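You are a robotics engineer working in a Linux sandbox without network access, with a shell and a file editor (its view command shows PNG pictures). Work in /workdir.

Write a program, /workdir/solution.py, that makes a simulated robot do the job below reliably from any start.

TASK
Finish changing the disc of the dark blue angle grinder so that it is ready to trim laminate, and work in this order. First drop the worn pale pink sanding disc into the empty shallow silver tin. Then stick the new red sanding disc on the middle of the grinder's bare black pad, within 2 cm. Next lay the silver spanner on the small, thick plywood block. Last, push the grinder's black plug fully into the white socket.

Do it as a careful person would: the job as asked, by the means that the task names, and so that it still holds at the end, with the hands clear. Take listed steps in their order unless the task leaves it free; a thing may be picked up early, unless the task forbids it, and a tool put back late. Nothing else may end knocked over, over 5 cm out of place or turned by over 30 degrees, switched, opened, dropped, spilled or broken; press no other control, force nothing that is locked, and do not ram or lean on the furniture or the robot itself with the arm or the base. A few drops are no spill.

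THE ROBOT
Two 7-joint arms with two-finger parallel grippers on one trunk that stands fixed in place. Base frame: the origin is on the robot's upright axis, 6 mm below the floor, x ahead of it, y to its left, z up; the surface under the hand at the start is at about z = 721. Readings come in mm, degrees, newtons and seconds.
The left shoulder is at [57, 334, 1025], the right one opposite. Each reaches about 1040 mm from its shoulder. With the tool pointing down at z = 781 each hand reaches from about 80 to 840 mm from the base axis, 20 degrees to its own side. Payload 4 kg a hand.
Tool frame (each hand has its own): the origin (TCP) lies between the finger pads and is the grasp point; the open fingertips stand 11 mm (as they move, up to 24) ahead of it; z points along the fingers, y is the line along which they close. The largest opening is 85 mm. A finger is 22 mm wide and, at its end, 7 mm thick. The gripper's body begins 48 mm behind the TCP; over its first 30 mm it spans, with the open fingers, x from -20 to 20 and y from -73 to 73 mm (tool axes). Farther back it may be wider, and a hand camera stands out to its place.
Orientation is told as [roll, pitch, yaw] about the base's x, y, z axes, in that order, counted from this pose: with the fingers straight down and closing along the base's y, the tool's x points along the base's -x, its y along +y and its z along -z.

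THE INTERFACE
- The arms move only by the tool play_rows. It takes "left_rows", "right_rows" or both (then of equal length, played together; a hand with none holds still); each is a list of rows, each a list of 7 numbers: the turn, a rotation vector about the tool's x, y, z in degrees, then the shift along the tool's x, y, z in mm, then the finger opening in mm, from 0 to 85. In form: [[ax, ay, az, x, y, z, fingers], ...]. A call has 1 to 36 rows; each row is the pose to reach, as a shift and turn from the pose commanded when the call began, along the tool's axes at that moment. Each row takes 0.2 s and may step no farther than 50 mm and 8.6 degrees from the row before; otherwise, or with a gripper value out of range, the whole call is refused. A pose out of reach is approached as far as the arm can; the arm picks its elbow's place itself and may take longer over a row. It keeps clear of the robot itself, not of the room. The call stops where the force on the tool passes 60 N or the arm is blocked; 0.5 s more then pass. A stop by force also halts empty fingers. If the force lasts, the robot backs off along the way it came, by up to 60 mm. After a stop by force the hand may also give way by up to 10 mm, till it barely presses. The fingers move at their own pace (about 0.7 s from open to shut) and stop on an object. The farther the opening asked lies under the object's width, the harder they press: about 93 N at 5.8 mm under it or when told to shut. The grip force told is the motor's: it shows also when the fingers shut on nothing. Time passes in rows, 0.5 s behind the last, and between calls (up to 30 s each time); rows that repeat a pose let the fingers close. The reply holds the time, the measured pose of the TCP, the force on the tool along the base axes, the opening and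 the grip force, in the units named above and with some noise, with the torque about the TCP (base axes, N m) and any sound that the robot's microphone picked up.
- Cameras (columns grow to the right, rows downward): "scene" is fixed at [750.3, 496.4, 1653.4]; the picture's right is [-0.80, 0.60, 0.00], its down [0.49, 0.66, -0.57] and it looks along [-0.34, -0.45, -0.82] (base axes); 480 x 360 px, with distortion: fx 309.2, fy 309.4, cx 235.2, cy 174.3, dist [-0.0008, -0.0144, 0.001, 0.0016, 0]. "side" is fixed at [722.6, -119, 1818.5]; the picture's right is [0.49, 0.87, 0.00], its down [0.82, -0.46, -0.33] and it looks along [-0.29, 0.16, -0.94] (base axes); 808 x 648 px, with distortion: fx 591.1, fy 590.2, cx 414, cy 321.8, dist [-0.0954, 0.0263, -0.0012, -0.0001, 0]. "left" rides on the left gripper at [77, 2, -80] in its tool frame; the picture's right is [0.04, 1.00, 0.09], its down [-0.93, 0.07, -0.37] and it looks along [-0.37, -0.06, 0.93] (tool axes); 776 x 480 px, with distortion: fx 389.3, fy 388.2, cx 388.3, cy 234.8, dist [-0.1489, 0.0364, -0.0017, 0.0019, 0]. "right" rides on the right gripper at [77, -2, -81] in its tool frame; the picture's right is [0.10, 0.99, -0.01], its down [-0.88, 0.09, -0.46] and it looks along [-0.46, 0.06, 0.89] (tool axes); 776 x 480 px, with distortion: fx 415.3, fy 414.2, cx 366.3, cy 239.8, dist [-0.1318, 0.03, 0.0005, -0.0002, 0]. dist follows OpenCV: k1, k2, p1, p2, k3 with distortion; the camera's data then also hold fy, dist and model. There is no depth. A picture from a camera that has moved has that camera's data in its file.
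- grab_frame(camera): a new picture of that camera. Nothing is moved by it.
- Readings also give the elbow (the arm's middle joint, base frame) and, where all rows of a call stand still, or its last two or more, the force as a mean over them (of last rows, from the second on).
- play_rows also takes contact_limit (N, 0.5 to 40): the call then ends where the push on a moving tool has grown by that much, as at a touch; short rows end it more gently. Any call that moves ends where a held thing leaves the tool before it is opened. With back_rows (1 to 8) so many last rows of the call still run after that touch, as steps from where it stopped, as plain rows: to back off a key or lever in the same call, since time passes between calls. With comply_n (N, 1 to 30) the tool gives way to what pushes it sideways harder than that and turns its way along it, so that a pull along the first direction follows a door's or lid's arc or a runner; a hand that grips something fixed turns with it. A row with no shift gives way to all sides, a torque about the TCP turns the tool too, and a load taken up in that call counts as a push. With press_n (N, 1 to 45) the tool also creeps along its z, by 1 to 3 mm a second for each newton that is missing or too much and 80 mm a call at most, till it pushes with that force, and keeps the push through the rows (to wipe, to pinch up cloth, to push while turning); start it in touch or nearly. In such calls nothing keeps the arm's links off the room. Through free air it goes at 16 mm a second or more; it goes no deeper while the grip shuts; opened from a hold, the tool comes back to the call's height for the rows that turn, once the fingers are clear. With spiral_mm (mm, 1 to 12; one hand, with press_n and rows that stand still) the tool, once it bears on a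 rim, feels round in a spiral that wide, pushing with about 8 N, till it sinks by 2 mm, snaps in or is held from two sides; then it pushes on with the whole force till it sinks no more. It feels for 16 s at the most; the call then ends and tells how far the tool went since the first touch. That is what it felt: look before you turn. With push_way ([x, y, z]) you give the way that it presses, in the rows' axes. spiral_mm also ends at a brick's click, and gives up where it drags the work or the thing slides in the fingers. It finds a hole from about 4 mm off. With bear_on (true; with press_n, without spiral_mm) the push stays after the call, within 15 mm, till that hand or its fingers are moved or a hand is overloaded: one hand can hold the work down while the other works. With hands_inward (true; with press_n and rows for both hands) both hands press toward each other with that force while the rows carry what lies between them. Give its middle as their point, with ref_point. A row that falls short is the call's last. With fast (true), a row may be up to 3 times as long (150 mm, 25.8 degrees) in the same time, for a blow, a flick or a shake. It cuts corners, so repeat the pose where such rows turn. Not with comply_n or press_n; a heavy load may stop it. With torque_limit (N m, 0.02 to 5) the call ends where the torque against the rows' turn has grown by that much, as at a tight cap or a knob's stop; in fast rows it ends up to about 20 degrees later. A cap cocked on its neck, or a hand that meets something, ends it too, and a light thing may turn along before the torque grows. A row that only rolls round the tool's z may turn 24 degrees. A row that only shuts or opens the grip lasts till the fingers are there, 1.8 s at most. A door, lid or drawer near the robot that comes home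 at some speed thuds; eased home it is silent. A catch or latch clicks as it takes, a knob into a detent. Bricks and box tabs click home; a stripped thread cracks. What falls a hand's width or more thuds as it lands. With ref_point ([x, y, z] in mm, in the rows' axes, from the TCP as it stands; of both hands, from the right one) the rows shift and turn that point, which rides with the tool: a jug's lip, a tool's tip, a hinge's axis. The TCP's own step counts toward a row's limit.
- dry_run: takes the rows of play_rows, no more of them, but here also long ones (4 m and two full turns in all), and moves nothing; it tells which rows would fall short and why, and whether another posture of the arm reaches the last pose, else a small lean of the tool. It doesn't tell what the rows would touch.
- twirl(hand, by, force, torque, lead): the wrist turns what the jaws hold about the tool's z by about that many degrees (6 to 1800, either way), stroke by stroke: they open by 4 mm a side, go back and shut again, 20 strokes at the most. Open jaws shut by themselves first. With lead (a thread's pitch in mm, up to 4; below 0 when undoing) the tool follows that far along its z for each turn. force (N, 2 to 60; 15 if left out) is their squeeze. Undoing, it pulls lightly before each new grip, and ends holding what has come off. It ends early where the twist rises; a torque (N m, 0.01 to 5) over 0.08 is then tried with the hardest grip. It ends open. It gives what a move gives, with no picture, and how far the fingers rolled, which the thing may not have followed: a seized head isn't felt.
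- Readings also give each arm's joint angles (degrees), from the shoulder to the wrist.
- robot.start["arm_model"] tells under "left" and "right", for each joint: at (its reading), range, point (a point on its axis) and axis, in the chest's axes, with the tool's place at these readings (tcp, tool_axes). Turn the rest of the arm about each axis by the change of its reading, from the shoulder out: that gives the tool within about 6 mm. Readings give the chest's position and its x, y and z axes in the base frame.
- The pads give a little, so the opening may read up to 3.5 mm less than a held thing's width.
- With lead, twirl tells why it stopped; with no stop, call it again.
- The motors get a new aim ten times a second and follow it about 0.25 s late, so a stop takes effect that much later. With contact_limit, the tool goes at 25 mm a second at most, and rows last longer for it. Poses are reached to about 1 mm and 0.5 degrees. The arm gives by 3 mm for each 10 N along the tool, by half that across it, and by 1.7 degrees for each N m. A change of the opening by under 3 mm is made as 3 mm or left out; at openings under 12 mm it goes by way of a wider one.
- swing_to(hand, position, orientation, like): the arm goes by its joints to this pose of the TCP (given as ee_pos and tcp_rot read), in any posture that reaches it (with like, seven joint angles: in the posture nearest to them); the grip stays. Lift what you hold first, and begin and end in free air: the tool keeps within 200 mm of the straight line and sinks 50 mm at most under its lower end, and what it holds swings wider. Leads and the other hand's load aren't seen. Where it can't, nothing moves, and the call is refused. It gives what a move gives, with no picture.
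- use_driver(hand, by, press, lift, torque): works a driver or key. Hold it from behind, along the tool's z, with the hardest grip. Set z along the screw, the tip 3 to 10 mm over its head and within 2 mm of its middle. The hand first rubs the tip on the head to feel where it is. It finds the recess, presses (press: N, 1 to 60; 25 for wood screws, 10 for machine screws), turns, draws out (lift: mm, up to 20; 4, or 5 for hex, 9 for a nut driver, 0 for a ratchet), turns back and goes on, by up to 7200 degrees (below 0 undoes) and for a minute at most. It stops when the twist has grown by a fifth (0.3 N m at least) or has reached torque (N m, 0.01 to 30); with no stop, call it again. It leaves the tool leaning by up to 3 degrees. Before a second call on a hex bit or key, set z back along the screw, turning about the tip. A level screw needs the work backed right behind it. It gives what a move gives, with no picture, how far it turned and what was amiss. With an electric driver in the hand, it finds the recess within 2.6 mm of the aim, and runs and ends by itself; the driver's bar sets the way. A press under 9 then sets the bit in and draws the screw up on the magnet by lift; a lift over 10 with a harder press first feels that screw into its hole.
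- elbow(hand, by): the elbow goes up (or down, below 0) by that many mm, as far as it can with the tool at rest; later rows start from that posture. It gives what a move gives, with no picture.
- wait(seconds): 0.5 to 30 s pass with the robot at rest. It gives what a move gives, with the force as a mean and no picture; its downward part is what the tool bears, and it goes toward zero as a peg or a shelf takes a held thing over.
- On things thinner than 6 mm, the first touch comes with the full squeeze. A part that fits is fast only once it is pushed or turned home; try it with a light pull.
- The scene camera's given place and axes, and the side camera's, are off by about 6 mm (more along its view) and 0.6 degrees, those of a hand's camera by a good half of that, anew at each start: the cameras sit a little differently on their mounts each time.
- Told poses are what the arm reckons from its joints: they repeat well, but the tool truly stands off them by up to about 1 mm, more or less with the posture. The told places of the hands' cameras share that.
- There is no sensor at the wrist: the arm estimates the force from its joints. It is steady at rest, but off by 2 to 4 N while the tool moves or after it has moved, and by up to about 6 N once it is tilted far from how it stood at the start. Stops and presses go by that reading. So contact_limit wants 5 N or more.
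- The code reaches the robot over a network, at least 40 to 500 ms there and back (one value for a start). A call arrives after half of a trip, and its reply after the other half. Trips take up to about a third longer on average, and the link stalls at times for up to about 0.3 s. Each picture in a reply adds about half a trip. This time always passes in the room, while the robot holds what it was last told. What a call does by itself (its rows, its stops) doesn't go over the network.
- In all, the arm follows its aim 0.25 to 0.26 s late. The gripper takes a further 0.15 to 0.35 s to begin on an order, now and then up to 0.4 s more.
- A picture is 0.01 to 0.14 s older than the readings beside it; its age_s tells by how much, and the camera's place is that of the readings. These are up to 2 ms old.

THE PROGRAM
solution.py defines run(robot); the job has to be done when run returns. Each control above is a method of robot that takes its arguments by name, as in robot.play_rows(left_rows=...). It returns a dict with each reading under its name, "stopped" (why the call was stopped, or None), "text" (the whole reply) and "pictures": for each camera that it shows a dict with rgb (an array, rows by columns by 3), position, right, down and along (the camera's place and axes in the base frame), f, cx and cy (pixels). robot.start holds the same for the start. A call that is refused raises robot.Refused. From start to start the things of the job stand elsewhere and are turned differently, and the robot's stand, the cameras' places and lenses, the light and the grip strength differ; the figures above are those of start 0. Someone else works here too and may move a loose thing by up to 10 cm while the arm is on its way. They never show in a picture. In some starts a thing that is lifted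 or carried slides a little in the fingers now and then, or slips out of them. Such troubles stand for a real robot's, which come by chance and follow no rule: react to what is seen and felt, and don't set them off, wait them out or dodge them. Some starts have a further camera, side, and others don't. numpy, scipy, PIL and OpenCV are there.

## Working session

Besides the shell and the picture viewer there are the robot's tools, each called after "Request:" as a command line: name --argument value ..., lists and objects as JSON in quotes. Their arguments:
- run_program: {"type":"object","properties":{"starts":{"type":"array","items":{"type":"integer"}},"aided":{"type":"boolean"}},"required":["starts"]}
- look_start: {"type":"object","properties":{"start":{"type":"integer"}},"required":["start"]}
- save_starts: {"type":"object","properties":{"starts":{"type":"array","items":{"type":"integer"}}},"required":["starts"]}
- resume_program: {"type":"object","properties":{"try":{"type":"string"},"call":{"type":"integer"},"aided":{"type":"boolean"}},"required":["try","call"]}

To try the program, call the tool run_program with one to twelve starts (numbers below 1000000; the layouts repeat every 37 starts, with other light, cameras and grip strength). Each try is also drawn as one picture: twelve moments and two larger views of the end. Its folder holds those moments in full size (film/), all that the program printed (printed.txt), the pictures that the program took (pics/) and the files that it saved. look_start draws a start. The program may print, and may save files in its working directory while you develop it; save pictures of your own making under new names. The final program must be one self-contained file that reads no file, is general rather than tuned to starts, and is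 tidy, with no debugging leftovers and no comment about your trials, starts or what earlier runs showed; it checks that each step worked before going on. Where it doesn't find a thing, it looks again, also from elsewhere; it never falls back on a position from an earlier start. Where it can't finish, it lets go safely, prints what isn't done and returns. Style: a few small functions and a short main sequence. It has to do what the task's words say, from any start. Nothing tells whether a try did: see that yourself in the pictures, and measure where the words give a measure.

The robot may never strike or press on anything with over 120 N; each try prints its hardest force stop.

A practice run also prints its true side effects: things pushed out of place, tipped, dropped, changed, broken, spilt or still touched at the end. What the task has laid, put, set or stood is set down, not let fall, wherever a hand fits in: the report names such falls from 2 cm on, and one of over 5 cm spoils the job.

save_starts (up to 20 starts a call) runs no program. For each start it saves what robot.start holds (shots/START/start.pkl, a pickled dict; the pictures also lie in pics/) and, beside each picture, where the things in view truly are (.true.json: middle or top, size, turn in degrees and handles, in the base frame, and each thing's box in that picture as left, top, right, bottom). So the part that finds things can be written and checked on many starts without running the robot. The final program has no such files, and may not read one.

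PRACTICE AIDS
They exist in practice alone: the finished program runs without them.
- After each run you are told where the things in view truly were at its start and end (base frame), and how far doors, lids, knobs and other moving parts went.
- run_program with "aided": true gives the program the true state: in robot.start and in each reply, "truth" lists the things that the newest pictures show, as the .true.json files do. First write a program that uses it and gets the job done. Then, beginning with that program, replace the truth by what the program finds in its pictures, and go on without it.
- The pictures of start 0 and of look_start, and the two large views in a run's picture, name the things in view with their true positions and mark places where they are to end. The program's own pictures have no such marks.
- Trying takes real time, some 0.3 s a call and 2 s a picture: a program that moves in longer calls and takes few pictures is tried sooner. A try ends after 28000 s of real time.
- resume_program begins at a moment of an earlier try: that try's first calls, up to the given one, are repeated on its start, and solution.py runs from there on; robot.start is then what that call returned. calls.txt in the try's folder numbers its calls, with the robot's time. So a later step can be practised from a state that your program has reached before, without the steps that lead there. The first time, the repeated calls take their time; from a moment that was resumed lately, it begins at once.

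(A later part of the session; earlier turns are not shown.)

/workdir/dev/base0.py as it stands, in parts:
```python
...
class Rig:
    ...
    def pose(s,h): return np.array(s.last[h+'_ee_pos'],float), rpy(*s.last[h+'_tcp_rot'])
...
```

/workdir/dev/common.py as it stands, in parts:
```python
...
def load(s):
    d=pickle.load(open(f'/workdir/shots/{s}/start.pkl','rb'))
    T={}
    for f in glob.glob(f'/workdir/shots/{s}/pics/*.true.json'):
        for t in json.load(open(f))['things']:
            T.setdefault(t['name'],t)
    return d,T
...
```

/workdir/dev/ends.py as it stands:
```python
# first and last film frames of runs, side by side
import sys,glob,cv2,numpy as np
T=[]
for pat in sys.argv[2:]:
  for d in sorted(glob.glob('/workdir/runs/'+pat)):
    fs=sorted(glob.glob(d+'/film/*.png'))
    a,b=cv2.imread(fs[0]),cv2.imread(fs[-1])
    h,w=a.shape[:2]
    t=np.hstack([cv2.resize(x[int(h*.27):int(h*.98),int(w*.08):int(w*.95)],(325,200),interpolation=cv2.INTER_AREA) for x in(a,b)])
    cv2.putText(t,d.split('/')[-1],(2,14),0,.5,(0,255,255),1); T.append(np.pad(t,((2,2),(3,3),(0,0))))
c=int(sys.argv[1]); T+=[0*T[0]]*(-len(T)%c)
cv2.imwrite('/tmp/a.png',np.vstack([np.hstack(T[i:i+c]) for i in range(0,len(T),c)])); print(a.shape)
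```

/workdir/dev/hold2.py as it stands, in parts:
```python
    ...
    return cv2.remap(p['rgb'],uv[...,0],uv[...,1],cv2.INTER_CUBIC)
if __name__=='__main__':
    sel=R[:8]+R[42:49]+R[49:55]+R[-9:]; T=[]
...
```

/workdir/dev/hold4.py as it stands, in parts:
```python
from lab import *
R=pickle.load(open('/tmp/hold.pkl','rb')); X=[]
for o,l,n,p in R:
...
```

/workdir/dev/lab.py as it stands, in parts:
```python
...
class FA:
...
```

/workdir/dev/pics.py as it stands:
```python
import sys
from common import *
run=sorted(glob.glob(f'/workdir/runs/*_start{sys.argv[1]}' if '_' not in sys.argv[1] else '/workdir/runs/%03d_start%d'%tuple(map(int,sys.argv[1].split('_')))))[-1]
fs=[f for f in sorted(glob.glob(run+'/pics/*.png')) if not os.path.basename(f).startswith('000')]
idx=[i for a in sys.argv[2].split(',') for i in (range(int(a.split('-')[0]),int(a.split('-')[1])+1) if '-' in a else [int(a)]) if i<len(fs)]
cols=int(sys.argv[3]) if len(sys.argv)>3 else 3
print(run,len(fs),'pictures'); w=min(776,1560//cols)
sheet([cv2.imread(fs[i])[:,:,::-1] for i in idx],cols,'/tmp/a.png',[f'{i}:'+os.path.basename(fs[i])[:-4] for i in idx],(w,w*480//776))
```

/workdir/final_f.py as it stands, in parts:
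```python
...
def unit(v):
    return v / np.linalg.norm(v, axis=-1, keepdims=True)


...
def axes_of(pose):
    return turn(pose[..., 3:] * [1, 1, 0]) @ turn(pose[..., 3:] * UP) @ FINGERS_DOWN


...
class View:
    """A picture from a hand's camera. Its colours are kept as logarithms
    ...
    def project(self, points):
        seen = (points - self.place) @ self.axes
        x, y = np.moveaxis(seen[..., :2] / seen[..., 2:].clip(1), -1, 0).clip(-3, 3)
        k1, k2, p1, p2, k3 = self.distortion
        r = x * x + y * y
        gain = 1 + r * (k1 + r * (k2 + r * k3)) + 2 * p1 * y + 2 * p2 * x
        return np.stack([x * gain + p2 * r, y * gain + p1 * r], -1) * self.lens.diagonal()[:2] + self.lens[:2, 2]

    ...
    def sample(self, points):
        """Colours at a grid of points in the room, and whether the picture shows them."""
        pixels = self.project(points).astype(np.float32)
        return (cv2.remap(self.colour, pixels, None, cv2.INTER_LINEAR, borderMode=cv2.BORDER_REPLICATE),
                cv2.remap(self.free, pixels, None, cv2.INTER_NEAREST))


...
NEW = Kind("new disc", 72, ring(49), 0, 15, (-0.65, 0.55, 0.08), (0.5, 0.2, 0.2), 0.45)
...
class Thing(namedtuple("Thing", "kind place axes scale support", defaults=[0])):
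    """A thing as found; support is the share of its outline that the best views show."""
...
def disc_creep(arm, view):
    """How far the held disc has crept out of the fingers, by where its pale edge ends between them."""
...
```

Request:
run_program --starts '[230,231,232,233,234,235,236,237,238,264,265,283]'

```text
start 230: the program ran to its end; ended at 521 s after 192 calls; force stops 0; side effects: none; picture: runs/101_start230/film.png
truly, at the start (base frame, mm): used sanding disc middle [575.0, -71.0, 888.0], turned 93.0 degrees; shallow tin middle [751.0, -70.0, 793.0], turned 92.0 degrees; new coarse disc middle [556.0, 129.0, 840.0], turned 93.0 degrees; grinder pad face top [731.0, 442.0, 870.0], turned 93.0 degrees; spanner middle [790.0, 136.0, 770.0], turned -149.0 degrees; plywood block middle [504.0, 266.0, 775.0], turned -136.0 degrees; grinder plug middle [456.0, -286.0, 788.0], turned 144.0 degrees; socket middle [443.0, -392.0, 799.0], turned 93.0 degrees; wood stain tin middle [597.0, -65.0, 827.0], turned 93.0 degrees; claw hammer middle [620.0, -384.0, 782.0], turned 100.0 degrees; glue spreader middle [731.0, 323.0, 1066.0], turned 169.0 degrees; laminate chip middle [709.0, -266.0, 767.0], turned -164.0 degrees; grinder cord middle [437.0, 337.0, 775.0]; small wax polish tin middle [556.0, 129.0, 803.0], turned 93.0 degrees; amber screw tub middle [768.0, -220.0, 807.0], turned 60.0 degrees; cut-off glue bottle middle [731.0, 323.0, 916.0], turned 144.0 degrees
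truly, at the end (base frame, mm): used sanding disc middle [755.0, -69.0, 771.0], turned 39.0 degrees; shallow tin middle [751.0, -70.0, 793.0], turned 92.0 degrees; new coarse disc middle [732.0, 442.0, 870.0], turned 61.0 degrees; grinder pad face top [731.0, 442.0, 870.0], turned 91.0 degrees; spanner middle [503.0, 262.0, 787.0], turned -135.0 degrees; plywood block middle [504.0, 266.0, 775.0], turned -136.0 degrees; grinder plug middle [443.0, -392.0, 813.0], turned 93.0 degrees; socket middle [443.0, -392.0, 799.0], turned 93.0 degrees; glue spreader middle [731.0, 323.0, 1066.0], turned 169.0 degrees; grinder cord middle [434.0, 305.0, 781.0]; angle grinder middle [607.0, 436.0, 804.0], turned 3.0 degrees; grinder switch middle [632.0, 403.0, 797.0], slid to 0.0 (shut 0.0, open 11.0); grinder pad middle [731.0, 442.0, 863.0], turned to -1.5 degrees (shut 0.0, open 360.0); cut-off glue bottle middle [731.0, 323.0, 916.0], turned 144.0 degrees; flat file middle [670.0, 512.0, 768.0], turned -179.0 degrees
truly, parts that move: grinder switch slides from 0 (shut) to 11 (open) mm: 0 at the start, 0 to 0 on the way, 0 at the end; grinder pad turns from 0 (shut) to 360 (open) degrees: 0 at the start, -1.5 to 0 on the way, -1.5 at the end

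start 231: the program ran to its end; ended at 467 s after 193 calls; force stops 0; side effects: none; picture: runs/101_start231/film.png
truly, at the start (base frame, mm): used sanding disc middle [553.0, -124.0, 824.0], turned 95.0 degrees; shallow tin middle [747.0, -136.0, 736.0], turned 20.0 degrees; new coarse disc middle [529.0, 59.0, 780.0], turned 95.0 degrees; grinder pad face top [681.0, 352.0, 807.0], turned 95.0 degrees; spanner middle [660.0, 17.0, 715.0], turned 134.0 degrees; plywood block middle [533.0, 196.0, 720.0], turned 87.0 degrees; grinder plug middle [522.0, -201.0, 732.0], turned -138.0 degrees; socket middle [440.0, -423.0, 741.0], turned 95.0 degrees; glue spreader middle [654.0, 179.0, 952.0], turned 112.0 degrees; cut-off glue bottle middle [654.0, 179.0, 831.0], turned 87.0 degrees; wood stain tin middle [572.0, -118.0, 767.0], turned 95.0 degrees; small wax polish tin middle [529.0, 59.0, 745.0], turned 95.0 degrees; claw hammer middle [603.0, -411.0, 726.0], turned 102.0 degrees; grinder switch middle [591.0, 312.0, 740.0], slid to 0.0 (shut 0.0, open 10.0); grinder pad middle [681.0, 352.0, 801.0], turned to 0.0 degrees (shut 0.0, open 360.0); angle grinder middle [567.0, 342.0, 746.0], turned 5.0 degrees
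truly, at the end (base frame, mm): used sanding disc middle [749.0, -136.0, 716.0], turned 106.0 degrees; shallow tin middle [747.0, -136.0, 736.0], turned 20.0 degrees; new coarse disc middle [678.0, 353.0, 807.0], turned 48.0 degrees; grinder pad face top [681.0, 352.0, 807.0], turned 95.0 degrees; spanner middle [534.0, 194.0, 731.0], turned -92.0 degrees; plywood block middle [533.0, 196.0, 720.0], turned 87.0 degrees; grinder plug middle [440.0, -423.0, 755.0], turned -85.0 degrees; socket middle [440.0, -423.0, 741.0], turned 95.0 degrees; glue spreader middle [654.0, 179.0, 952.0], turned 112.0 degrees; grinder pad middle [681.0, 352.0, 801.0], turned to -0.1 degrees (shut 0.0, open 360.0)
truly, parts that move: grinder switch slides from 0 (shut) to 10 (open) mm: 0 at the start, 0 to 0 on the way, 0 at the end; grinder pad turns from 0 (shut) to 360 (open) degrees: 0 at the start, -0.1 to 0.2 on the way, -0.1 at the end

start 232: the program ran to its end; ended at 486 s after 208 calls; force stops 0; side effects: none; picture: runs/101_start232/film.png
truly, at the start (base frame, mm): used sanding disc middle [495.0, -109.0, 832.0], turned 91.0 degrees; shallow tin middle [729.0, -60.0, 743.0], turned -159.0 degrees; new coarse disc middle [484.0, 78.0, 786.0], turned 91.0 degrees; grinder pad face top [658.0, 362.0, 815.0], turned 91.0 degrees; spanner middle [636.0, 92.0, 722.0], turned -142.0 degrees; plywood block middle [374.0, 187.0, 727.0], turned -98.0 degrees; grinder plug middle [422.0, -295.0, 739.0], turned 87.0 degrees; socket middle [360.0, -402.0, 749.0], turned 91.0 degrees; glue spreader middle [595.0, 243.0, 992.0], turned 130.0 degrees; cut-off glue bottle middle [595.0, 243.0, 855.0], turned 105.0 degrees; wood stain tin middle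 [515.0, -104.0, 775.0], turned 91.0 degrees; claw hammer middle [526.0, -402.0, 732.0], turned 98.0 degrees; grinder pad middle [658.0, 362.0, 809.0], turned to 0.0 degrees (shut 0.0, open 360.0); grinder switch middle [565.0, 329.0, 747.0], slid to 0.0 (shut 0.0, open 11.0); amber screw tub middle [682.0, -278.0, 757.0], turned 116.0 degrees; laminate chip middle [608.0, -302.0, 719.0], turned -142.0 degrees
truly, at the end (base frame, mm): used sanding disc middle [729.0, -59.0, 723.0], turned 51.0 degrees; shallow tin middle [729.0, -60.0, 743.0], turned -159.0 degrees; new coarse disc middle [660.0, 362.0, 816.0], turned 131.0 degrees; grinder pad face top [658.0, 362.0, 815.0], turned 91.0 degrees; spanner middle [374.0, 188.0, 738.0], turned -98.0 degrees; plywood block middle [374.0, 187.0, 727.0], turned -98.0 degrees; grinder plug middle [360.0, -403.0, 762.0], turned 91.0 degrees; socket middle [360.0, -402.0, 749.0], turned 91.0 degrees; glue spreader middle [595.0, 243.0, 992.0], turned 130.0 degrees; cut-off glue bottle middle [595.0, 243.0, 855.0], turned 105.0 degrees; grinder pad middle [658.0, 362.0, 809.0], turned to -0.1 degrees (shut 0.0, open 360.0); angle grinder middle [542.0, 361.0, 754.0], turned 1.0 degrees; grinder switch middle [565.0, 329.0, 747.0], slid to 0.0 (shut 0.0, open 11.0); flat file middle [590.0, 438.0, 721.0], turned -176.0 degrees
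truly, parts that move: grinder pad turns from 0 (shut) to 360 (open) degrees: 0 at the start, -0.1 to 0 on the way, -0.1 at the end; grinder switch slides from 0 (shut) to 11 (open) mm: 0 at the start, 0 to 0 on the way, 0 at the end

start 233: the program ran to its end; ended at 509 s after 190 calls; force stops 0; side effects: none; picture: runs/101_start233/film.png
truly, at the start (base frame, mm): used sanding disc middle [509.0, -19.0, 824.0], turned 89.0 degrees; shallow tin middle [742.0, -42.0, 736.0], turned 168.0 degrees; new coarse disc middle [503.0, 165.0, 779.0], turned 89.0 degrees; grinder pad face top [681.0, 441.0, 807.0], turned 89.0 degrees; spanner middle [646.0, 126.0, 715.0], turned 81.0 degrees; plywood block middle [402.0, 206.0, 721.0], turned 90.0 degrees; grinder plug middle [464.0, -114.0, 727.0], turned 131.0 degrees; socket middle [369.0, -305.0, 741.0], turned 89.0 degrees; glue spreader middle [610.0, 341.0, 973.0], turned 152.0 degrees; cut-off glue bottle middle [610.0, 341.0, 842.0], turned 127.0 degrees; small wax polish tin middle [503.0, 165.0, 745.0], turned 89.0 degrees; grinder switch middle [589.0, 411.0, 740.0], slid to 0.0 (shut 0.0, open 10.0); wood stain tin middle [529.0, -14.0, 768.0], turned 89.0 degrees; angle grinder middle [567.0, 443.0, 746.0], turned -1.0 degrees; grinder pad middle [681.0, 441.0, 801.0], turned to 0.0 degrees (shut 0.0, open 360.0); claw hammer middle [533.0, -308.0, 725.0], turned 96.0 degrees
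truly, at the end (base frame, mm): used sanding disc middle [747.0, -40.0, 716.0], turned 49.0 degrees; shallow tin middle [742.0, -42.0, 736.0], turned 168.0 degrees; new coarse disc middle [683.0, 441.0, 807.0], turned 9.0 degrees; grinder pad face top [681.0, 441.0, 807.0], turned 89.0 degrees; spanner middle [400.0, 207.0, 733.0], turned 91.0 degrees; plywood block middle [402.0, 206.0, 721.0], turned 90.0 degrees; grinder plug middle [369.0, -305.0, 755.0], turned 89.0 degrees; socket middle [369.0, -305.0, 741.0], turned 89.0 degrees; glue spreader middle [610.0, 341.0, 973.0], turned 152.0 degrees; cut-off glue bottle middle [610.0, 341.0, 842.0], turned 127.0 degrees; grinder pad middle [681.0, 441.0, 801.0], turned to 0.0 degrees (shut 0.0, open 360.0); angle grinder middle [567.0, 443.0, 746.0], turned -1.0 degrees; grinder switch middle [589.0, 411.0, 740.0], slid to 0.0 (shut 0.0, open 10.0)
truly, parts that move: grinder switch slides from 0 (shut) to 10 (open) mm: 0 at the start, 0 to 0 on the way, 0 at the end; grinder pad turns from 0 (shut) to 360 (open) degrees: 0 at the start, -0.1 to 0 on the way, 0 at the end

start 234: the program ran to its end; ended at 467 s after 190 calls; force stops 0; side effects: none; picture: runs/101_start234/film.png
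truly, at the start (base frame, mm): used sanding disc middle [530.0, -111.0, 834.0], turned 94.0 degrees; shallow tin middle [772.0, -104.0, 745.0], turned -106.0 degrees; new coarse disc middle [508.0, 75.0, 793.0], turned 94.0 degrees; grinder pad face top [663.0, 370.0, 817.0], turned 94.0 degrees; spanner middle [702.0, 85.0, 724.0], turned 72.0 degrees; plywood block middle [490.0, 216.0, 729.0], turned -31.0 degrees; grinder plug middle [430.0, -243.0, 741.0], turned -111.0 degrees; socket middle [414.0, -412.0, 751.0], turned 94.0 degrees; glue spreader middle [644.0, 195.0, 997.0], turned 88.0 degrees; cut-off glue bottle middle [644.0, 195.0, 858.0], turned 63.0 degrees; wood stain tin middle [550.0, -104.0, 777.0], turned 94.0 degrees; claw hammer middle [580.0, -401.0, 735.0], turned 101.0 degrees; small wax polish tin middle [508.0, 75.0, 757.0], turned 94.0 degrees; amber screw tub middle [682.0, -243.0, 759.0], turned 96.0 degrees; grinder switch middle [572.0, 331.0, 750.0], slid to 0.0 (shut 0.0, open 11.0); laminate chip middle [658.0, -288.0, 721.0], turned 147.0 degrees
truly, at the end (base frame, mm): used sanding disc middle [775.0, -104.0, 725.0], turned 105.0 degrees; shallow tin middle [772.0, -104.0, 745.0], turned -106.0 degrees; new coarse disc middle [666.0, 369.0, 818.0], turned 44.0 degrees; grinder pad face top [663.0, 370.0, 817.0], turned 94.0 degrees; spanner middle [491.0, 217.0, 741.0], turned -30.0 degrees; plywood block middle [490.0, 216.0, 729.0], turned -31.0 degrees; grinder plug middle [414.0, -412.0, 764.0], turned -86.0 degrees; socket middle [414.0, -412.0, 751.0], turned 94.0 degrees; glue spreader middle [644.0, 195.0, 997.0], turned 88.0 degrees; grinder pad middle [663.0, 370.0, 811.0], turned to 0.1 degrees (shut 0.0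, open 360.0); angle grinder middle [548.0, 361.0, 756.0], turned 4.0 degrees; grinder switch middle [572.0, 331.0, 750.0], slid to 0.0 (shut 0.0, open 11.0); flat file middle [591.0, 442.0, 723.0], turned -173.0 degrees
truly, parts that move: grinder switch slides from 0 (shut) to 11 (open) mm: 0 at the start, 0 to 0 on the way, 0 at the end; grinder pad turns from 0 (shut) to 360 (open) degrees: 0 at the start, 0 to 0.1 on the way, 0.1 at the end

start 235: the program ran to its end; ended at 457 s after 191 calls; force stops 0; side effects: none; picture: runs/101_start235/film.png
truly, at the start (base frame, mm): used sanding disc middle [570.0, -76.0, 935.0], turned 93.0 degrees; shallow tin middle [752.0, -95.0, 835.0], turned 175.0 degrees; new coarse disc middle [549.0, 132.0, 884.0], turned 93.0 degrees; grinder pad face top [729.0, 461.0, 915.0], turned 93.0 degrees; spanner middle [728.0, 132.0, 811.0], turned -101.0 degrees; plywood block middle [477.0, 265.0, 816.0], turned 83.0 degrees; grinder plug middle [436.0, -175.0, 829.0], turned -105.0 degrees; socket middle [435.0, -413.0, 843.0], turned 93.0 degrees; glue spreader middle [661.0, 260.0, 1120.0], turned 83.0 degrees; wood stain tin middle [593.0, -70.0, 871.0], turned 93.0 degrees; cut-off glue bottle middle [661.0, 260.0, 963.0], turned 58.0 degrees; small wax polish tin middle [549.0, 132.0, 845.0], turned 93.0 degrees; grinder cord middle [402.0, 305.0, 812.0]; claw hammer middle [622.0, -404.0, 823.0], turned 100.0 degrees; grinder switch middle [626.0, 418.0, 840.0], slid to 0.0 (shut 0.0, open 12.0); laminate chip middle [720.0, -279.0, 808.0], turned 151.0 degrees
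truly, at the end (base frame, mm): used sanding disc middle [755.0, -96.0, 812.0], turned 35.0 degrees; shallow tin middle [752.0, -95.0, 835.0], turned 175.0 degrees; new coarse disc middle [730.0, 460.0, 916.0], turned 63.0 degrees; grinder pad face top [729.0, 461.0, 915.0], turned 93.0 degrees; spanner middle [478.0, 263.0, 829.0], turned -97.0 degrees; plywood block middle [477.0, 265.0, 816.0], turned 83.0 degrees; grinder plug middle [435.0, -413.0, 857.0], turned -87.0 degrees; socket middle [435.0, -413.0, 843.0], turned 93.0 degrees; glue spreader middle [661.0, 260.0, 1120.0], turned 83.0 degrees; angle grinder middle [599.0, 453.0, 847.0], turned 3.0 degrees; grinder switch middle [626.0, 418.0, 840.0], slid to 0.0 (shut 0.0, open 12.0); cut-off glue bottle middle [661.0, 260.0, 963.0], turned 58.0 degrees; grinder cord middle [424.0, 277.0, 813.0]; grinder pad middle [729.0, 461.0, 909.0], turned to -0.1 degrees (shut 0.0, open 360.0); flat file middle [668.0, 559.0, 810.0], turned -175.0 degrees; claw hammer middle [622.0, -404.0, 823.0], turned 100.0 degrees
truly, parts that move: grinder switch slides from 0 (shut) to 12 (open) mm: 0 at the start, 0 to 0 on the way, 0 at the end; grinder pad turns from 0 (shut) to 360 (open) degrees: 0 at the start, -0.1 to 0 on the way, -0.1 at the end; spindle lock button slides from 0 (shut) to 4 (open) mm: -0 at the start, -0 to -0 on the way, -0 at the end

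start 236: the program ran to its end; ended at 524 s after 213 calls; force stops 0; side effects: none; picture: runs/101_start236/film.png
truly, at the start (base frame, mm): used sanding disc middle [517.0, -96.0, 842.0], turned 94.0 degrees; shallow tin middle [688.0, -110.0, 751.0], turned 115.0 degrees; new coarse disc middle [496.0, 93.0, 792.0], turned 94.0 degrees; grinder pad face top [656.0, 392.0, 824.0], turned 94.0 degrees; spanner middle [723.0, 108.0, 730.0], turned 137.0 degrees; plywood block middle [403.0, 255.0, 735.0], turned 152.0 degrees; grinder plug middle [425.0, -89.0, 747.0], turned -30.0 degrees; socket middle [397.0, -402.0, 757.0], turned 94.0 degrees; glue spreader middle [595.0, 257.0, 993.0], turned 99.0 degrees; cut-off glue bottle middle [595.0, 257.0, 859.0], turned 74.0 degrees; wood stain tin middle [537.0, -90.0, 784.0], turned 94.0 degrees; small wax polish tin middle [496.0, 93.0, 759.0], turned 94.0 degrees; grinder switch middle [563.0, 353.0, 755.0], slid to 0.0 (shut 0.0, open 11.0); grinder pad middle [656.0, 392.0, 818.0], turned to 0.0 degrees (shut 0.0, open 360.0); angle grinder middle [538.0, 384.0, 762.0], turned 4.0 degrees; grinder cord middle [348.0, 275.0, 735.0]
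truly, at the end (base frame, mm): used sanding disc middle [694.0, -111.0, 731.0], turned 100.0 degrees; shallow tin middle [688.0, -110.0, 751.0], turned 115.0 degrees; new coarse disc middle [659.0, 390.0, 825.0], turned 35.0 degrees; grinder pad face top [656.0, 392.0, 824.0], turned 94.0 degrees; spanner middle [400.0, 257.0, 747.0], turned 138.0 degrees; plywood block middle [402.0, 255.0, 735.0], turned 152.0 degrees; grinder plug middle [397.0, -403.0, 771.0], turned -86.0 degrees; socket middle [397.0, -402.0, 757.0], turned 94.0 degrees; glue spreader middle [595.0, 257.0, 993.0], turned 99.0 degrees; cut-off glue bottle middle [595.0, 257.0, 859.0], turned 74.0 degrees; grinder pad middle [656.0, 392.0, 818.0], turned to 0.4 degrees (shut 0.0, open 360.0); angle grinder middle [538.0, 384.0, 762.0], turned 4.0 degrees; grinder switch middle [563.0, 353.0, 755.0], slid to 0.0 (shut 0.0, open 11.0); flat file middle [605.0, 461.0, 728.0], turned -173.0 degrees
truly, parts that move: grinder switch slides from 0 (shut) to 11 (open) mm: 0 at the start, 0 to 0 on the way, 0 at the end; grinder pad turns from 0 (shut) to 360 (open) degrees: 0 at the start, 0 to 0.4 on the way, 0.4 at the end

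start 237: the program ran to its end; ended at 537 s after 226 calls; force stops 0; side effects: none; picture: runs/101_start237/film.png
truly, at the start (base frame, mm): used sanding disc middle [535.0, -103.0, 804.0], turned 94.0 degrees; shallow tin middle [755.0, -111.0, 717.0], turned -4.0 degrees; new coarse disc middle [514.0, 78.0, 764.0], turned 94.0 degrees; grinder pad face top [666.0, 365.0, 787.0], turned 94.0 degrees; spanner middle [706.0, 39.0, 697.0], turned 100.0 degrees; plywood block middle [459.0, 251.0, 701.0], turned -167.0 degrees; grinder plug middle [486.0, -312.0, 714.0], turned -120.0 degrees; socket middle [421.0, -397.0, 722.0], turned 94.0 degrees; glue spreader middle [659.0, 193.0, 930.0], turned 143.0 degrees; claw hammer middle [583.0, -386.0, 706.0], turned 101.0 degrees; wood stain tin middle [554.0, -97.0, 748.0], turned 94.0 degrees; laminate chip middle [664.0, -274.0, 694.0], turned 178.0 degrees; cut-off glue bottle middle [659.0, 193.0, 811.0], turned 118.0 degrees; small wax polish tin middle [514.0, 78.0, 728.0], turned 94.0 degrees; amber screw tub middle [742.0, -238.0, 730.0], turned 94.0 degrees; grinder cord middle [373.0, 250.0, 702.0]
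truly, at the end (base frame, mm): used sanding disc middle [759.0, -112.0, 698.0], turned 34.0 degrees; shallow tin middle [755.0, -111.0, 717.0], turned -4.0 degrees; new coarse disc middle [671.0, 365.0, 788.0], turned 144.0 degrees; grinder pad face top [666.0, 365.0, 787.0], turned 95.0 degrees; spanner middle [458.0, 249.0, 713.0], turned -166.0 degrees; plywood block middle [459.0, 251.0, 701.0], turned -167.0 degrees; grinder plug middle [421.0, -397.0, 736.0], turned -85.0 degrees; socket middle [421.0, -397.0, 722.0], turned 94.0 degrees; glue spreader middle [659.0, 193.0, 930.0], turned 143.0 degrees
truly, parts that move: grinder pad turns from 0 (shut) to 360 (open) degrees: 0 at the start, 0 to 0.7 on the way, 0.7 at the end; grinder switch slides from 0 (shut) to 10 (open) mm: 0 at the start, 0 to 0 on the way, 0 at the end

start 238: the program ran to its end; ended at 543 s after 190 calls; force stops 0; side effects: none; picture: runs/101_start238/film.png
truly, at the start (base frame, mm): used sanding disc middle [546.0, -119.0, 813.0], turned 94.0 degrees; shallow tin middle [703.0, -122.0, 726.0], turned -161.0 degrees; new coarse disc middle [523.0, 61.0, 766.0], turned 94.0 degrees; grinder pad face top [674.0, 348.0, 796.0], turned 94.0 degrees; spanner middle [731.0, 14.0, 706.0], turned -171.0 degrees; plywood block middle [438.0, 210.0, 711.0], turned 8.0 degrees; grinder plug middle [413.0, -213.0, 720.0], turned -81.0 degrees; socket middle [434.0, -412.0, 731.0], turned 94.0 degrees; glue spreader middle [675.0, 161.0, 950.0], turned 84.0 degrees; cut-off glue bottle middle [676.0, 161.0, 826.0], turned 59.0 degrees; small wax polish tin middle [523.0, 61.0, 734.0], turned 94.0 degrees; grinder switch middle [586.0, 309.0, 730.0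], slid to 0.0 (shut 0.0, open 10.0); grinder cord middle [387.0, 214.0, 704.0]; grinder pad middle [674.0, 348.0, 790.0], turned to 0.0 degrees (shut 0.0, open 360.0); angle grinder middle [562.0, 339.0, 736.0], turned 4.0 degrees; wood stain tin middle [565.0, -113.0, 757.0], turned 94.0 degrees
truly, at the end (base frame, mm): used sanding disc middle [706.0, -127.0, 707.0], turned 19.0 degrees; shallow tin middle [703.0, -122.0, 726.0], turned -161.0 degrees; new coarse disc middle [674.0, 346.0, 797.0], turned 45.0 degrees; grinder pad face top [674.0, 348.0, 796.0], turned 94.0 degrees; spanner middle [433.0, 209.0, 722.0], turned -170.0 degrees; plywood block middle [438.0, 210.0, 711.0], turned 8.0 degrees; grinder plug middle [434.0, -412.0, 745.0], turned -84.0 degrees; socket middle [434.0, -412.0, 731.0], turned 94.0 degrees
truly, parts that move: grinder switch slides from 0 (shut) to 10 (open) mm: 0 at the start, 0 to 0 on the way, 0 at the end; grinder pad turns from 0 (shut) to 360 (open) degrees: 0 at the start, -0.1 to 0 on the way, -0.1 at the end

start 264: the program ran to its end; ended at 530 s after 214 calls; force stops 0; side effects: none; picture: runs/101_start264/film.png
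truly, at the start (base frame, mm): used sanding disc middle [535.0, -63.0, 897.0], turned 94.0 degrees; shallow tin middle [781.0, 39.0, 801.0], turned 4.0 degrees; new coarse disc middle [510.0, 138.0, 850.0], turned 94.0 degrees; grinder pad face top [678.0, 458.0, 878.0], turned 94.0 degrees; spanner middle [790.0, 162.0, 778.0], turned 171.0 degrees; plywood block middle [410.0, 291.0, 783.0], turned -77.0 degrees; grinder plug middle [462.0, -82.0, 796.0], turned 75.0 degrees; socket middle [411.0, -390.0, 808.0], turned 94.0 degrees; glue spreader middle [688.0, 292.0, 1052.0], turned 131.0 degrees; small wax polish tin middle [510.0, 138.0, 812.0], turned 94.0 degrees; grinder cord middle [393.0, 342.0, 788.0]; wood stain tin middle [557.0, -56.0, 835.0], turned 94.0 degrees; cut-off glue bottle middle [688.0, 292.0, 912.0], turned 106.0 degrees; grinder switch middle [580.0, 416.0, 805.0], slid to 0.0 (shut 0.0, open 11.0); angle grinder middle [553.0, 449.0, 812.0], turned 4.0 degrees; grinder pad middle [678.0, 458.0, 872.0], turned to 0.0 degrees (shut 0.0, open 360.0)
truly, at the end (base frame, mm): used sanding disc middle [776.0, 36.0, 779.0], turned 114.0 degrees; shallow tin middle [771.0, 35.0, 801.0], turned 10.0 degrees; new coarse disc middle [677.0, 458.0, 879.0], turned 54.0 degrees; grinder pad face top [678.0, 459.0, 878.0], turned 94.0 degrees; spanner middle [408.0, 292.0, 795.0], turned 104.0 degrees; plywood block middle [410.0, 291.0, 783.0], turned -77.0 degrees; grinder plug middle [411.0, -390.0, 821.0], turned -86.0 degrees; socket middle [411.0, -390.0, 808.0], turned 94.0 degrees; glue spreader middle [688.0, 292.0, 1052.0], turned 131.0 degrees; angle grinder middle [553.0, 449.0, 812.0], turned 4.0 degrees; grinder pad middle [678.0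, 459.0, 872.0], turned to 0.0 degrees (shut 0.0, open 360.0); grinder switch middle [580.0, 416.0, 805.0], slid to 0.0 (shut 0.0, open 11.0); cut-off glue bottle middle [688.0, 292.0, 912.0], turned 106.0 degrees; grinder cord middle [352.0, 303.0, 778.0]; flat file middle [617.0, 538.0, 776.0], turned -167.0 degrees; claw hammer middle [591.0, -377.0, 790.0], turned 101.0 degrees
truly, parts that move: grinder switch slides from 0 (shut) to 11 (open) mm: 0 at the start, 0 to 0 on the way, 0 at the end; grinder pad turns from 0 (shut) to 360 (open) degrees: 0 at the start, 0 to 0 on the way, 0 at the end; spindle lock button slides from 0 (shut) to 4 (open) mm: -0 at the start, -0 to -0 on the way, -0 at the end

start 265: the program ran to its end; ended at 528 s after 210 calls; force stops 0; side effects: none; picture: runs/101_start265/film.png
truly, at the start (base frame, mm): used sanding disc middle [540.0, -166.0, 839.0], turned 85.0 degrees; shallow tin middle [783.0, -145.0, 750.0], turned -10.0 degrees; new coarse disc middle [548.0, 21.0, 793.0], turned 85.0 degrees; grinder pad face top [750.0, 287.0, 822.0], turned 85.0 degrees; spanner middle [648.0, -81.0, 729.0], turned -104.0 degrees; plywood block middle [518.0, 165.0, 734.0], turned 39.0 degrees; grinder plug middle [422.0, -293.0, 746.0], turned -14.0 degrees; socket middle [376.0, -444.0, 756.0], turned 85.0 degrees; glue spreader middle [710.0, 124.0, 972.0], turned 163.0 degrees; cut-off glue bottle middle [710.0, 124.0, 848.0], turned 138.0 degrees; small wax polish tin middle [548.0, 21.0, 759.0], turned 85.0 degrees; grinder cord middle [440.0, 202.0, 733.0]; grinder switch middle [654.0, 263.0, 754.0], slid to 0.0 (shut 0.0, open 11.0); wood stain tin middle [560.0, -163.0, 782.0], turned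 85.0 degrees; angle grinder middle [634.0, 297.0, 760.0], turned -5.0 degrees; grinder pad middle [750.0, 287.0, 816.0], turned to 0.0 degrees (shut 0.0, open 360.0)
truly, at the end (base frame, mm): used sanding disc middle [787.0, -145.0, 730.0], turned 108.0 degrees; shallow tin middle [783.0, -144.0, 750.0], turned -10.0 degrees; new coarse disc middle [750.0, 269.0, 822.0], turned 159.0 degrees; grinder pad face top [750.0, 287.0, 822.0], turned 85.0 degrees; spanner middle [516.0, 164.0, 746.0], turned -140.0 degrees; plywood block middle [518.0, 165.0, 734.0], turned 39.0 degrees; grinder plug middle [376.0, -445.0, 769.0], turned -95.0 degrees; socket middle [376.0, -444.0, 756.0], turned 85.0 degrees; claw hammer middle [543.0, -461.0, 739.0], turned 92.0 degrees
truly, parts that move: grinder switch slides from 0 (shut) to 11 (open) mm: 0 at the start, 0 to 0 on the way, 0 at the end; grinder pad turns from 0 (shut) to 360 (open) degrees: 0 at the start, 0 to 0.1 on the way, 0.1 at the end

start 283: the program ran to its end; ended at 565 s after 227 calls; force stops 0; side effects: none; picture: runs/101_start283/film.png
truly, at the start (base frame, mm): used sanding disc middle [495.0, -133.0, 921.0], turned 89.0 degrees; shallow tin middle [733.0, -150.0, 823.0], turned 5.0 degrees; new coarse disc middle [491.0, 73.0, 870.0], turned 89.0 degrees; grinder pad face top [694.0, 379.0, 902.0], turned 89.0 degrees; spanner middle [734.0, 49.0, 800.0], turned -60.0 degrees; plywood block middle [410.0, 222.0, 805.0], turned 160.0 degrees; grinder plug middle [383.0, -196.0, 819.0], turned 164.0 degrees; socket middle [336.0, -451.0, 831.0], turned 89.0 degrees; glue spreader middle [621.0, 194.0, 1083.0], turned 96.0 degrees; cut-off glue bottle middle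 [622.0, 194.0, 939.0], turned 71.0 degrees; small wax polish tin middle [491.0, 73.0, 833.0], turned 89.0 degrees; grinder cord middle [341.0, 310.0, 801.0]; grinder switch middle [590.0, 346.0, 828.0], slid to 0.0 (shut 0.0, open 12.0); wood stain tin middle [518.0, -128.0, 858.0], turned 89.0 degrees; angle grinder middle [567.0, 382.0, 835.0], turned -1.0 degrees; grinder pad middle [694.0, 379.0, 896.0], turned to 0.0 degrees (shut 0.0, open 360.0)
truly, at the end (base frame, mm): used sanding disc middle [739.0, -148.0, 801.0], turned 108.0 degrees; shallow tin middle [733.0, -150.0, 823.0], turned 5.0 degrees; new coarse disc middle [696.0, 380.0, 903.0], turned 38.0 degrees; grinder pad face top [694.0, 379.0, 902.0], turned 88.0 degrees; spanner middle [412.0, 220.0, 818.0], turned -49.0 degrees; plywood block middle [410.0, 222.0, 805.0], turned 160.0 degrees; grinder plug middle [336.0, -451.0, 845.0], turned 89.0 degrees; socket middle [336.0, -451.0, 831.0], turned 89.0 degrees; glue spreader middle [621.0, 194.0, 1083.0], turned 96.0 degrees; angle grinder middle [567.0, 382.0, 835.0], turned -1.0 degrees; claw hammer middle [518.0, -456.0, 813.0], turned 95.0 degrees; grinder pad middle [694.0, 379.0, 896.0], turned to -0.7 degrees (shut 0.0, open 360.0); grinder cord middle [343.0, 286.0, 803.0]; flat file middle [636.0, 459.0, 799.0], turned 171.0 degrees; cut-off glue bottle middle [622.0, 194.0, 939.0], turned 71.0 degrees; laminate chip middle [620.0, -343.0, 797.0], turned -149.0 degrees
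truly, parts that move: grinder switch slides from 0 (shut) to 12 (open) mm: 0 at the start, 0 to 0 on the way, 0 at the end; grinder pad turns from 0 (shut) to 360 (open) degrees: 0 at the start, -1 to 0 on the way, -0.7 at the end; spindle lock button slides from 0 (shut) to 4 (open) mm: -0 at the start, -0 to -0 on the way, -0 at the end
```

```bash
cd /workdir && cat runs/101_*/printed.txt; python3 dev/ends.py 3 '101*' && cp /tmp/a.png /tmp/e.png; cd dev; python3 pics.py 101_265 29-40 4; sed -n '76,128p' ../runs/101_start265/calls.txt | awk '{printf "%s:%s ",$1,substr($4,1,1)}'
```

```text
(400, 640, 3)
/workdir/runs/101_start265 60 pictures
76:p 77:g 78:p 79:g 80:p 81:p 82:g 83:p 84:p 85:p 86:p 87:p 88:p 89:p 90:p 91:p 92:g 93:g 94:p 95:p 96:p 97:p 98:p 99:p 100:p 101:g 102:p 103:g 104:p 105:g 106:p 107:p 108:p 109:p 110:p 111:p 112:p 113:p 114:p 115:s 116:p 117:p 118:g 119:p 120:g 121:p 122:g 123:p 124:p 125:p 126:g 127:p 128:p 
```

View /tmp/e.png

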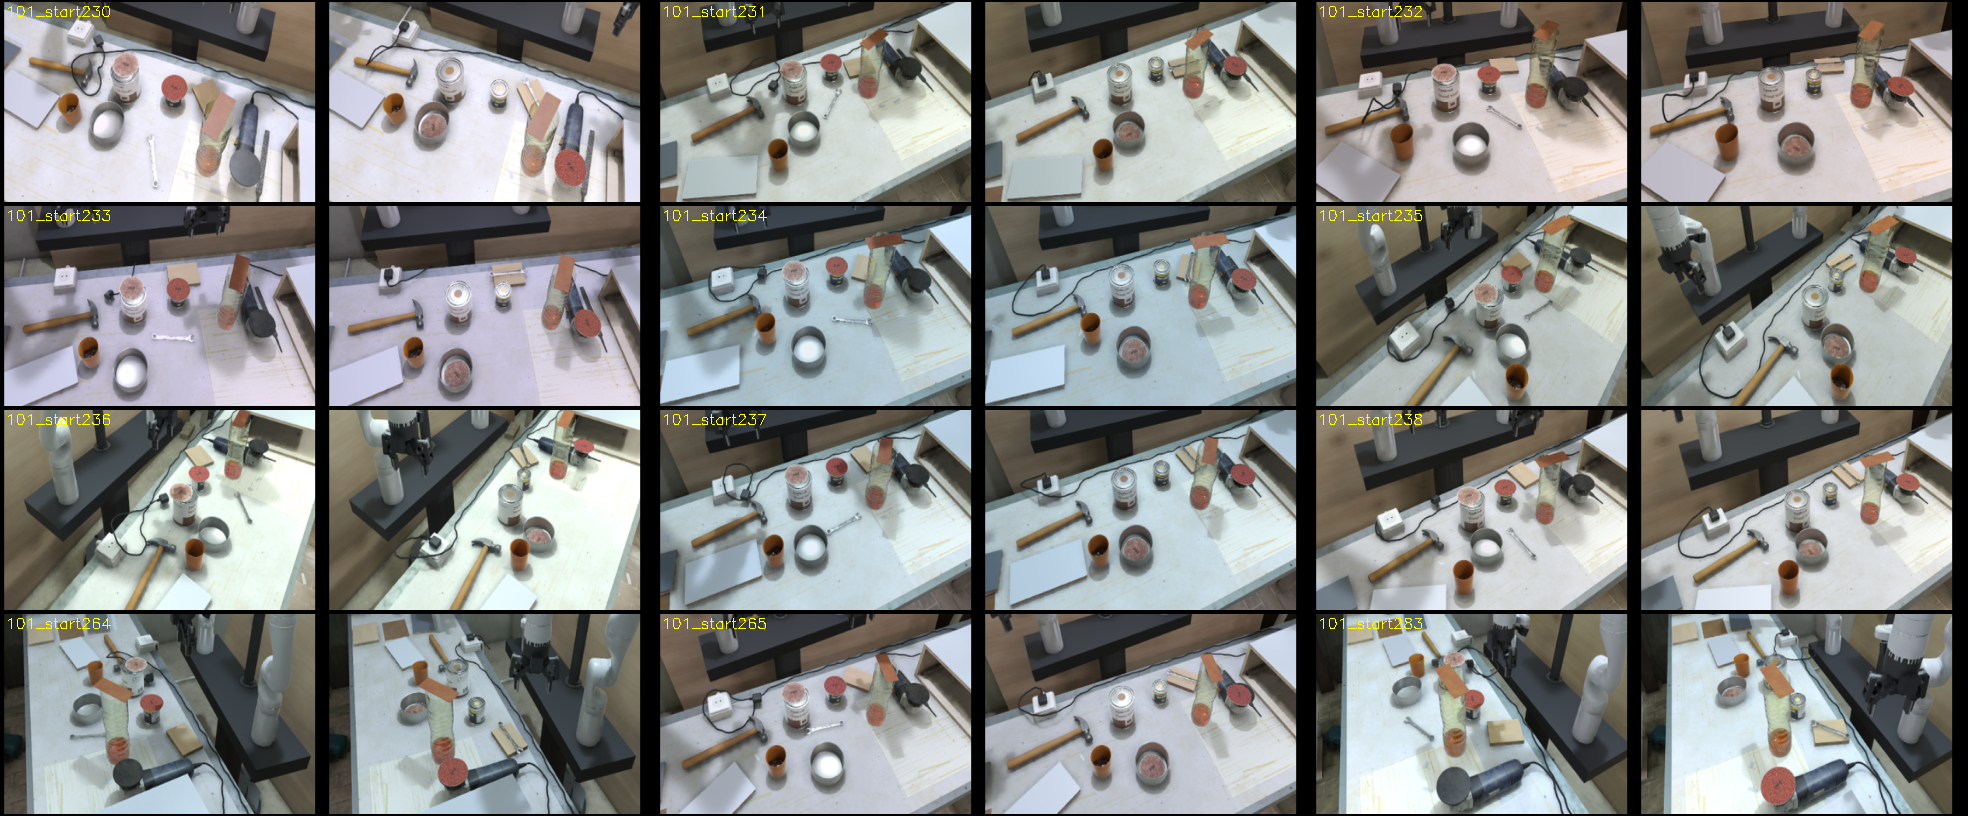

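View /tmp/a.png

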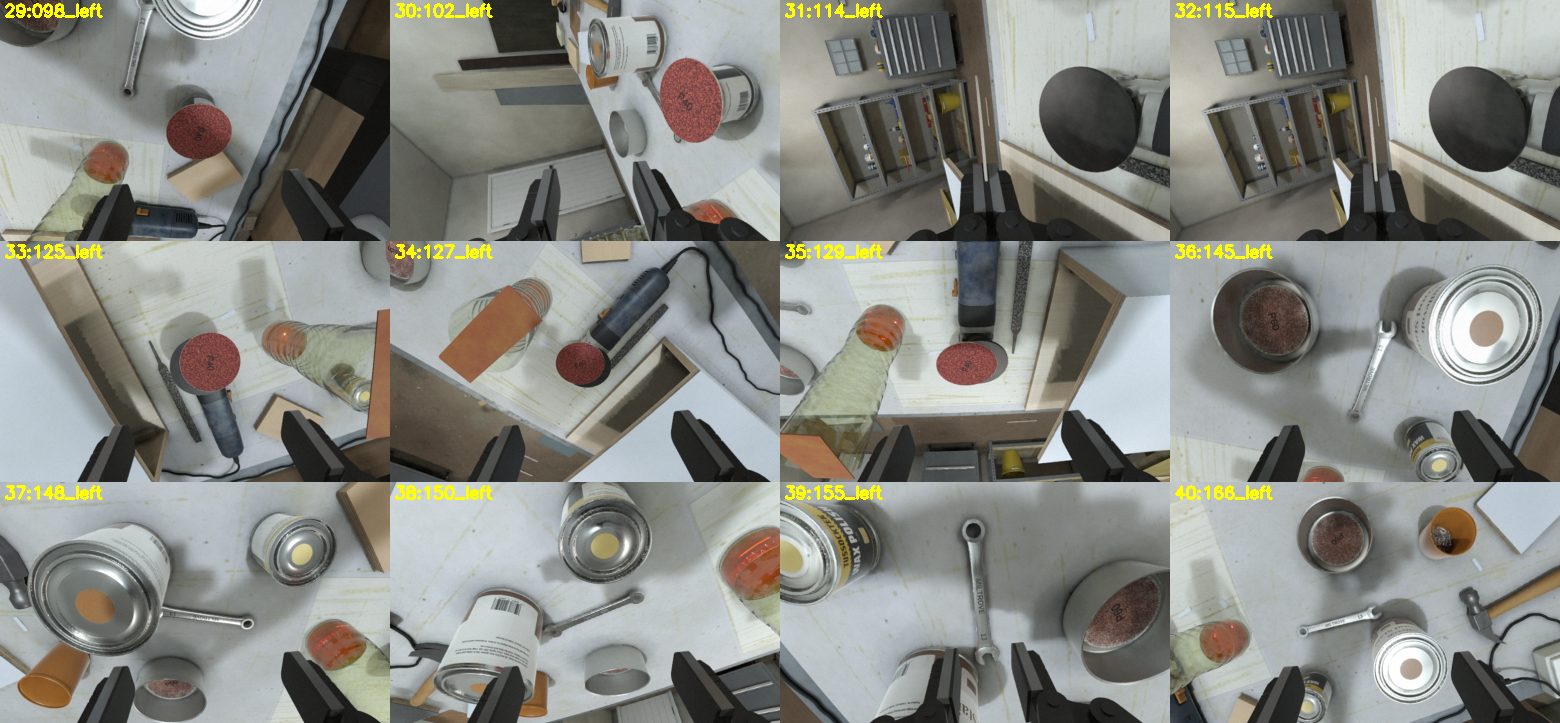

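```bash
cd /workdir/dev && cat > hold5.py <<'E'
from lab import *
import json
R=pickle.load(open('/tmp/hold.pkl','rb'))
def mk(p):
    a=FA('left'); a.pose=p['pose']; a.width=p['width']; a.camera_error=p['err']; a.load=Thing(NEW,*p['arms']['left'][2]); return a,View(a,p)
def side(a,v):
    x,y=np.mgrid[0:80:1.,-7:7:.25]
    pts=a.pose[:3]+np.stack([x,y,50+0*x],-1)@axes_of(a.pose).T
    light=v.sample(pts)[0][...,0]
    g=ndimage.white_tophat(light,(1,13))
    g=ndimage.maximum_filter(g,(1,7))
    run=np.cumsum(g.clip(0,.3)-.15,0)
    return x.flat[run.argmax()],pts
if __name__=='__main__':
    out=[]
    for o,l,n,p in R:
        a,v=mk(p); e,pts=side(a,v); cam=(v.place-a.pose[:3])@axes_of(a.pose)
        d=unit(np.array([e-cam[0],50-cam[2]])); zc=a.load.place[2]+disc_creep(a,v)
        xc=cam[0]+(zc-cam[2])*d[0]/d[1]-a.load.radius/d[1]
        uv=v.project(pts).astype(np.float32); im=cv2.resize(cv2.remap(p['rgb'],uv,None,cv2.INTER_LINEAR)[:,:,::-1],(62,200))
        cv2.line(im,(0,int(e*2.5)),(12,int(e*2.5)),(0,255,0),2); cv2.putText(im,'%+.0f/%+.0f'%(xc,l),(0,196),0,.33,(0,255,255),1)
        out.append((abs(xc-l),xc-l,im))
    print(np.percentile([o[1] for o in out],[0,5,10,25,50,75,90,95,100]))
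    out.sort(key=lambda o:-o[0]); cv2.imwrite('/tmp/a.png',np.hstack([o[2] for o in out[:16]+out[-6:]]))
E
python3 hold5.py
```

```text
[-62.7  -36.95 -23.73  -1.75  -0.29   1.68   3.21   4.36  14.74]
```

View /tmp/a.png

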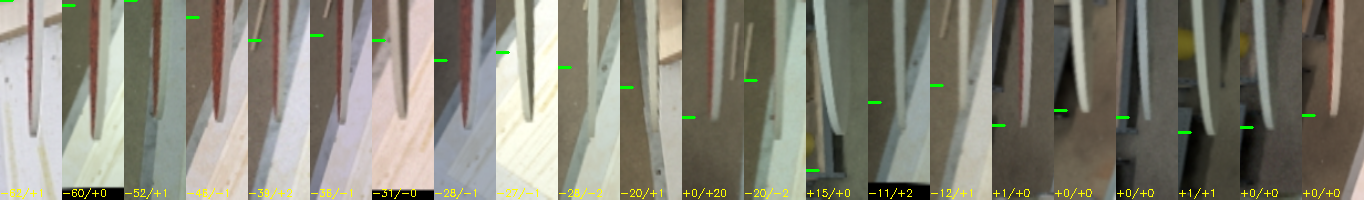

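```bash
cd /workdir && cmp solution.py final_f.py && echo same
```

```text
same
```

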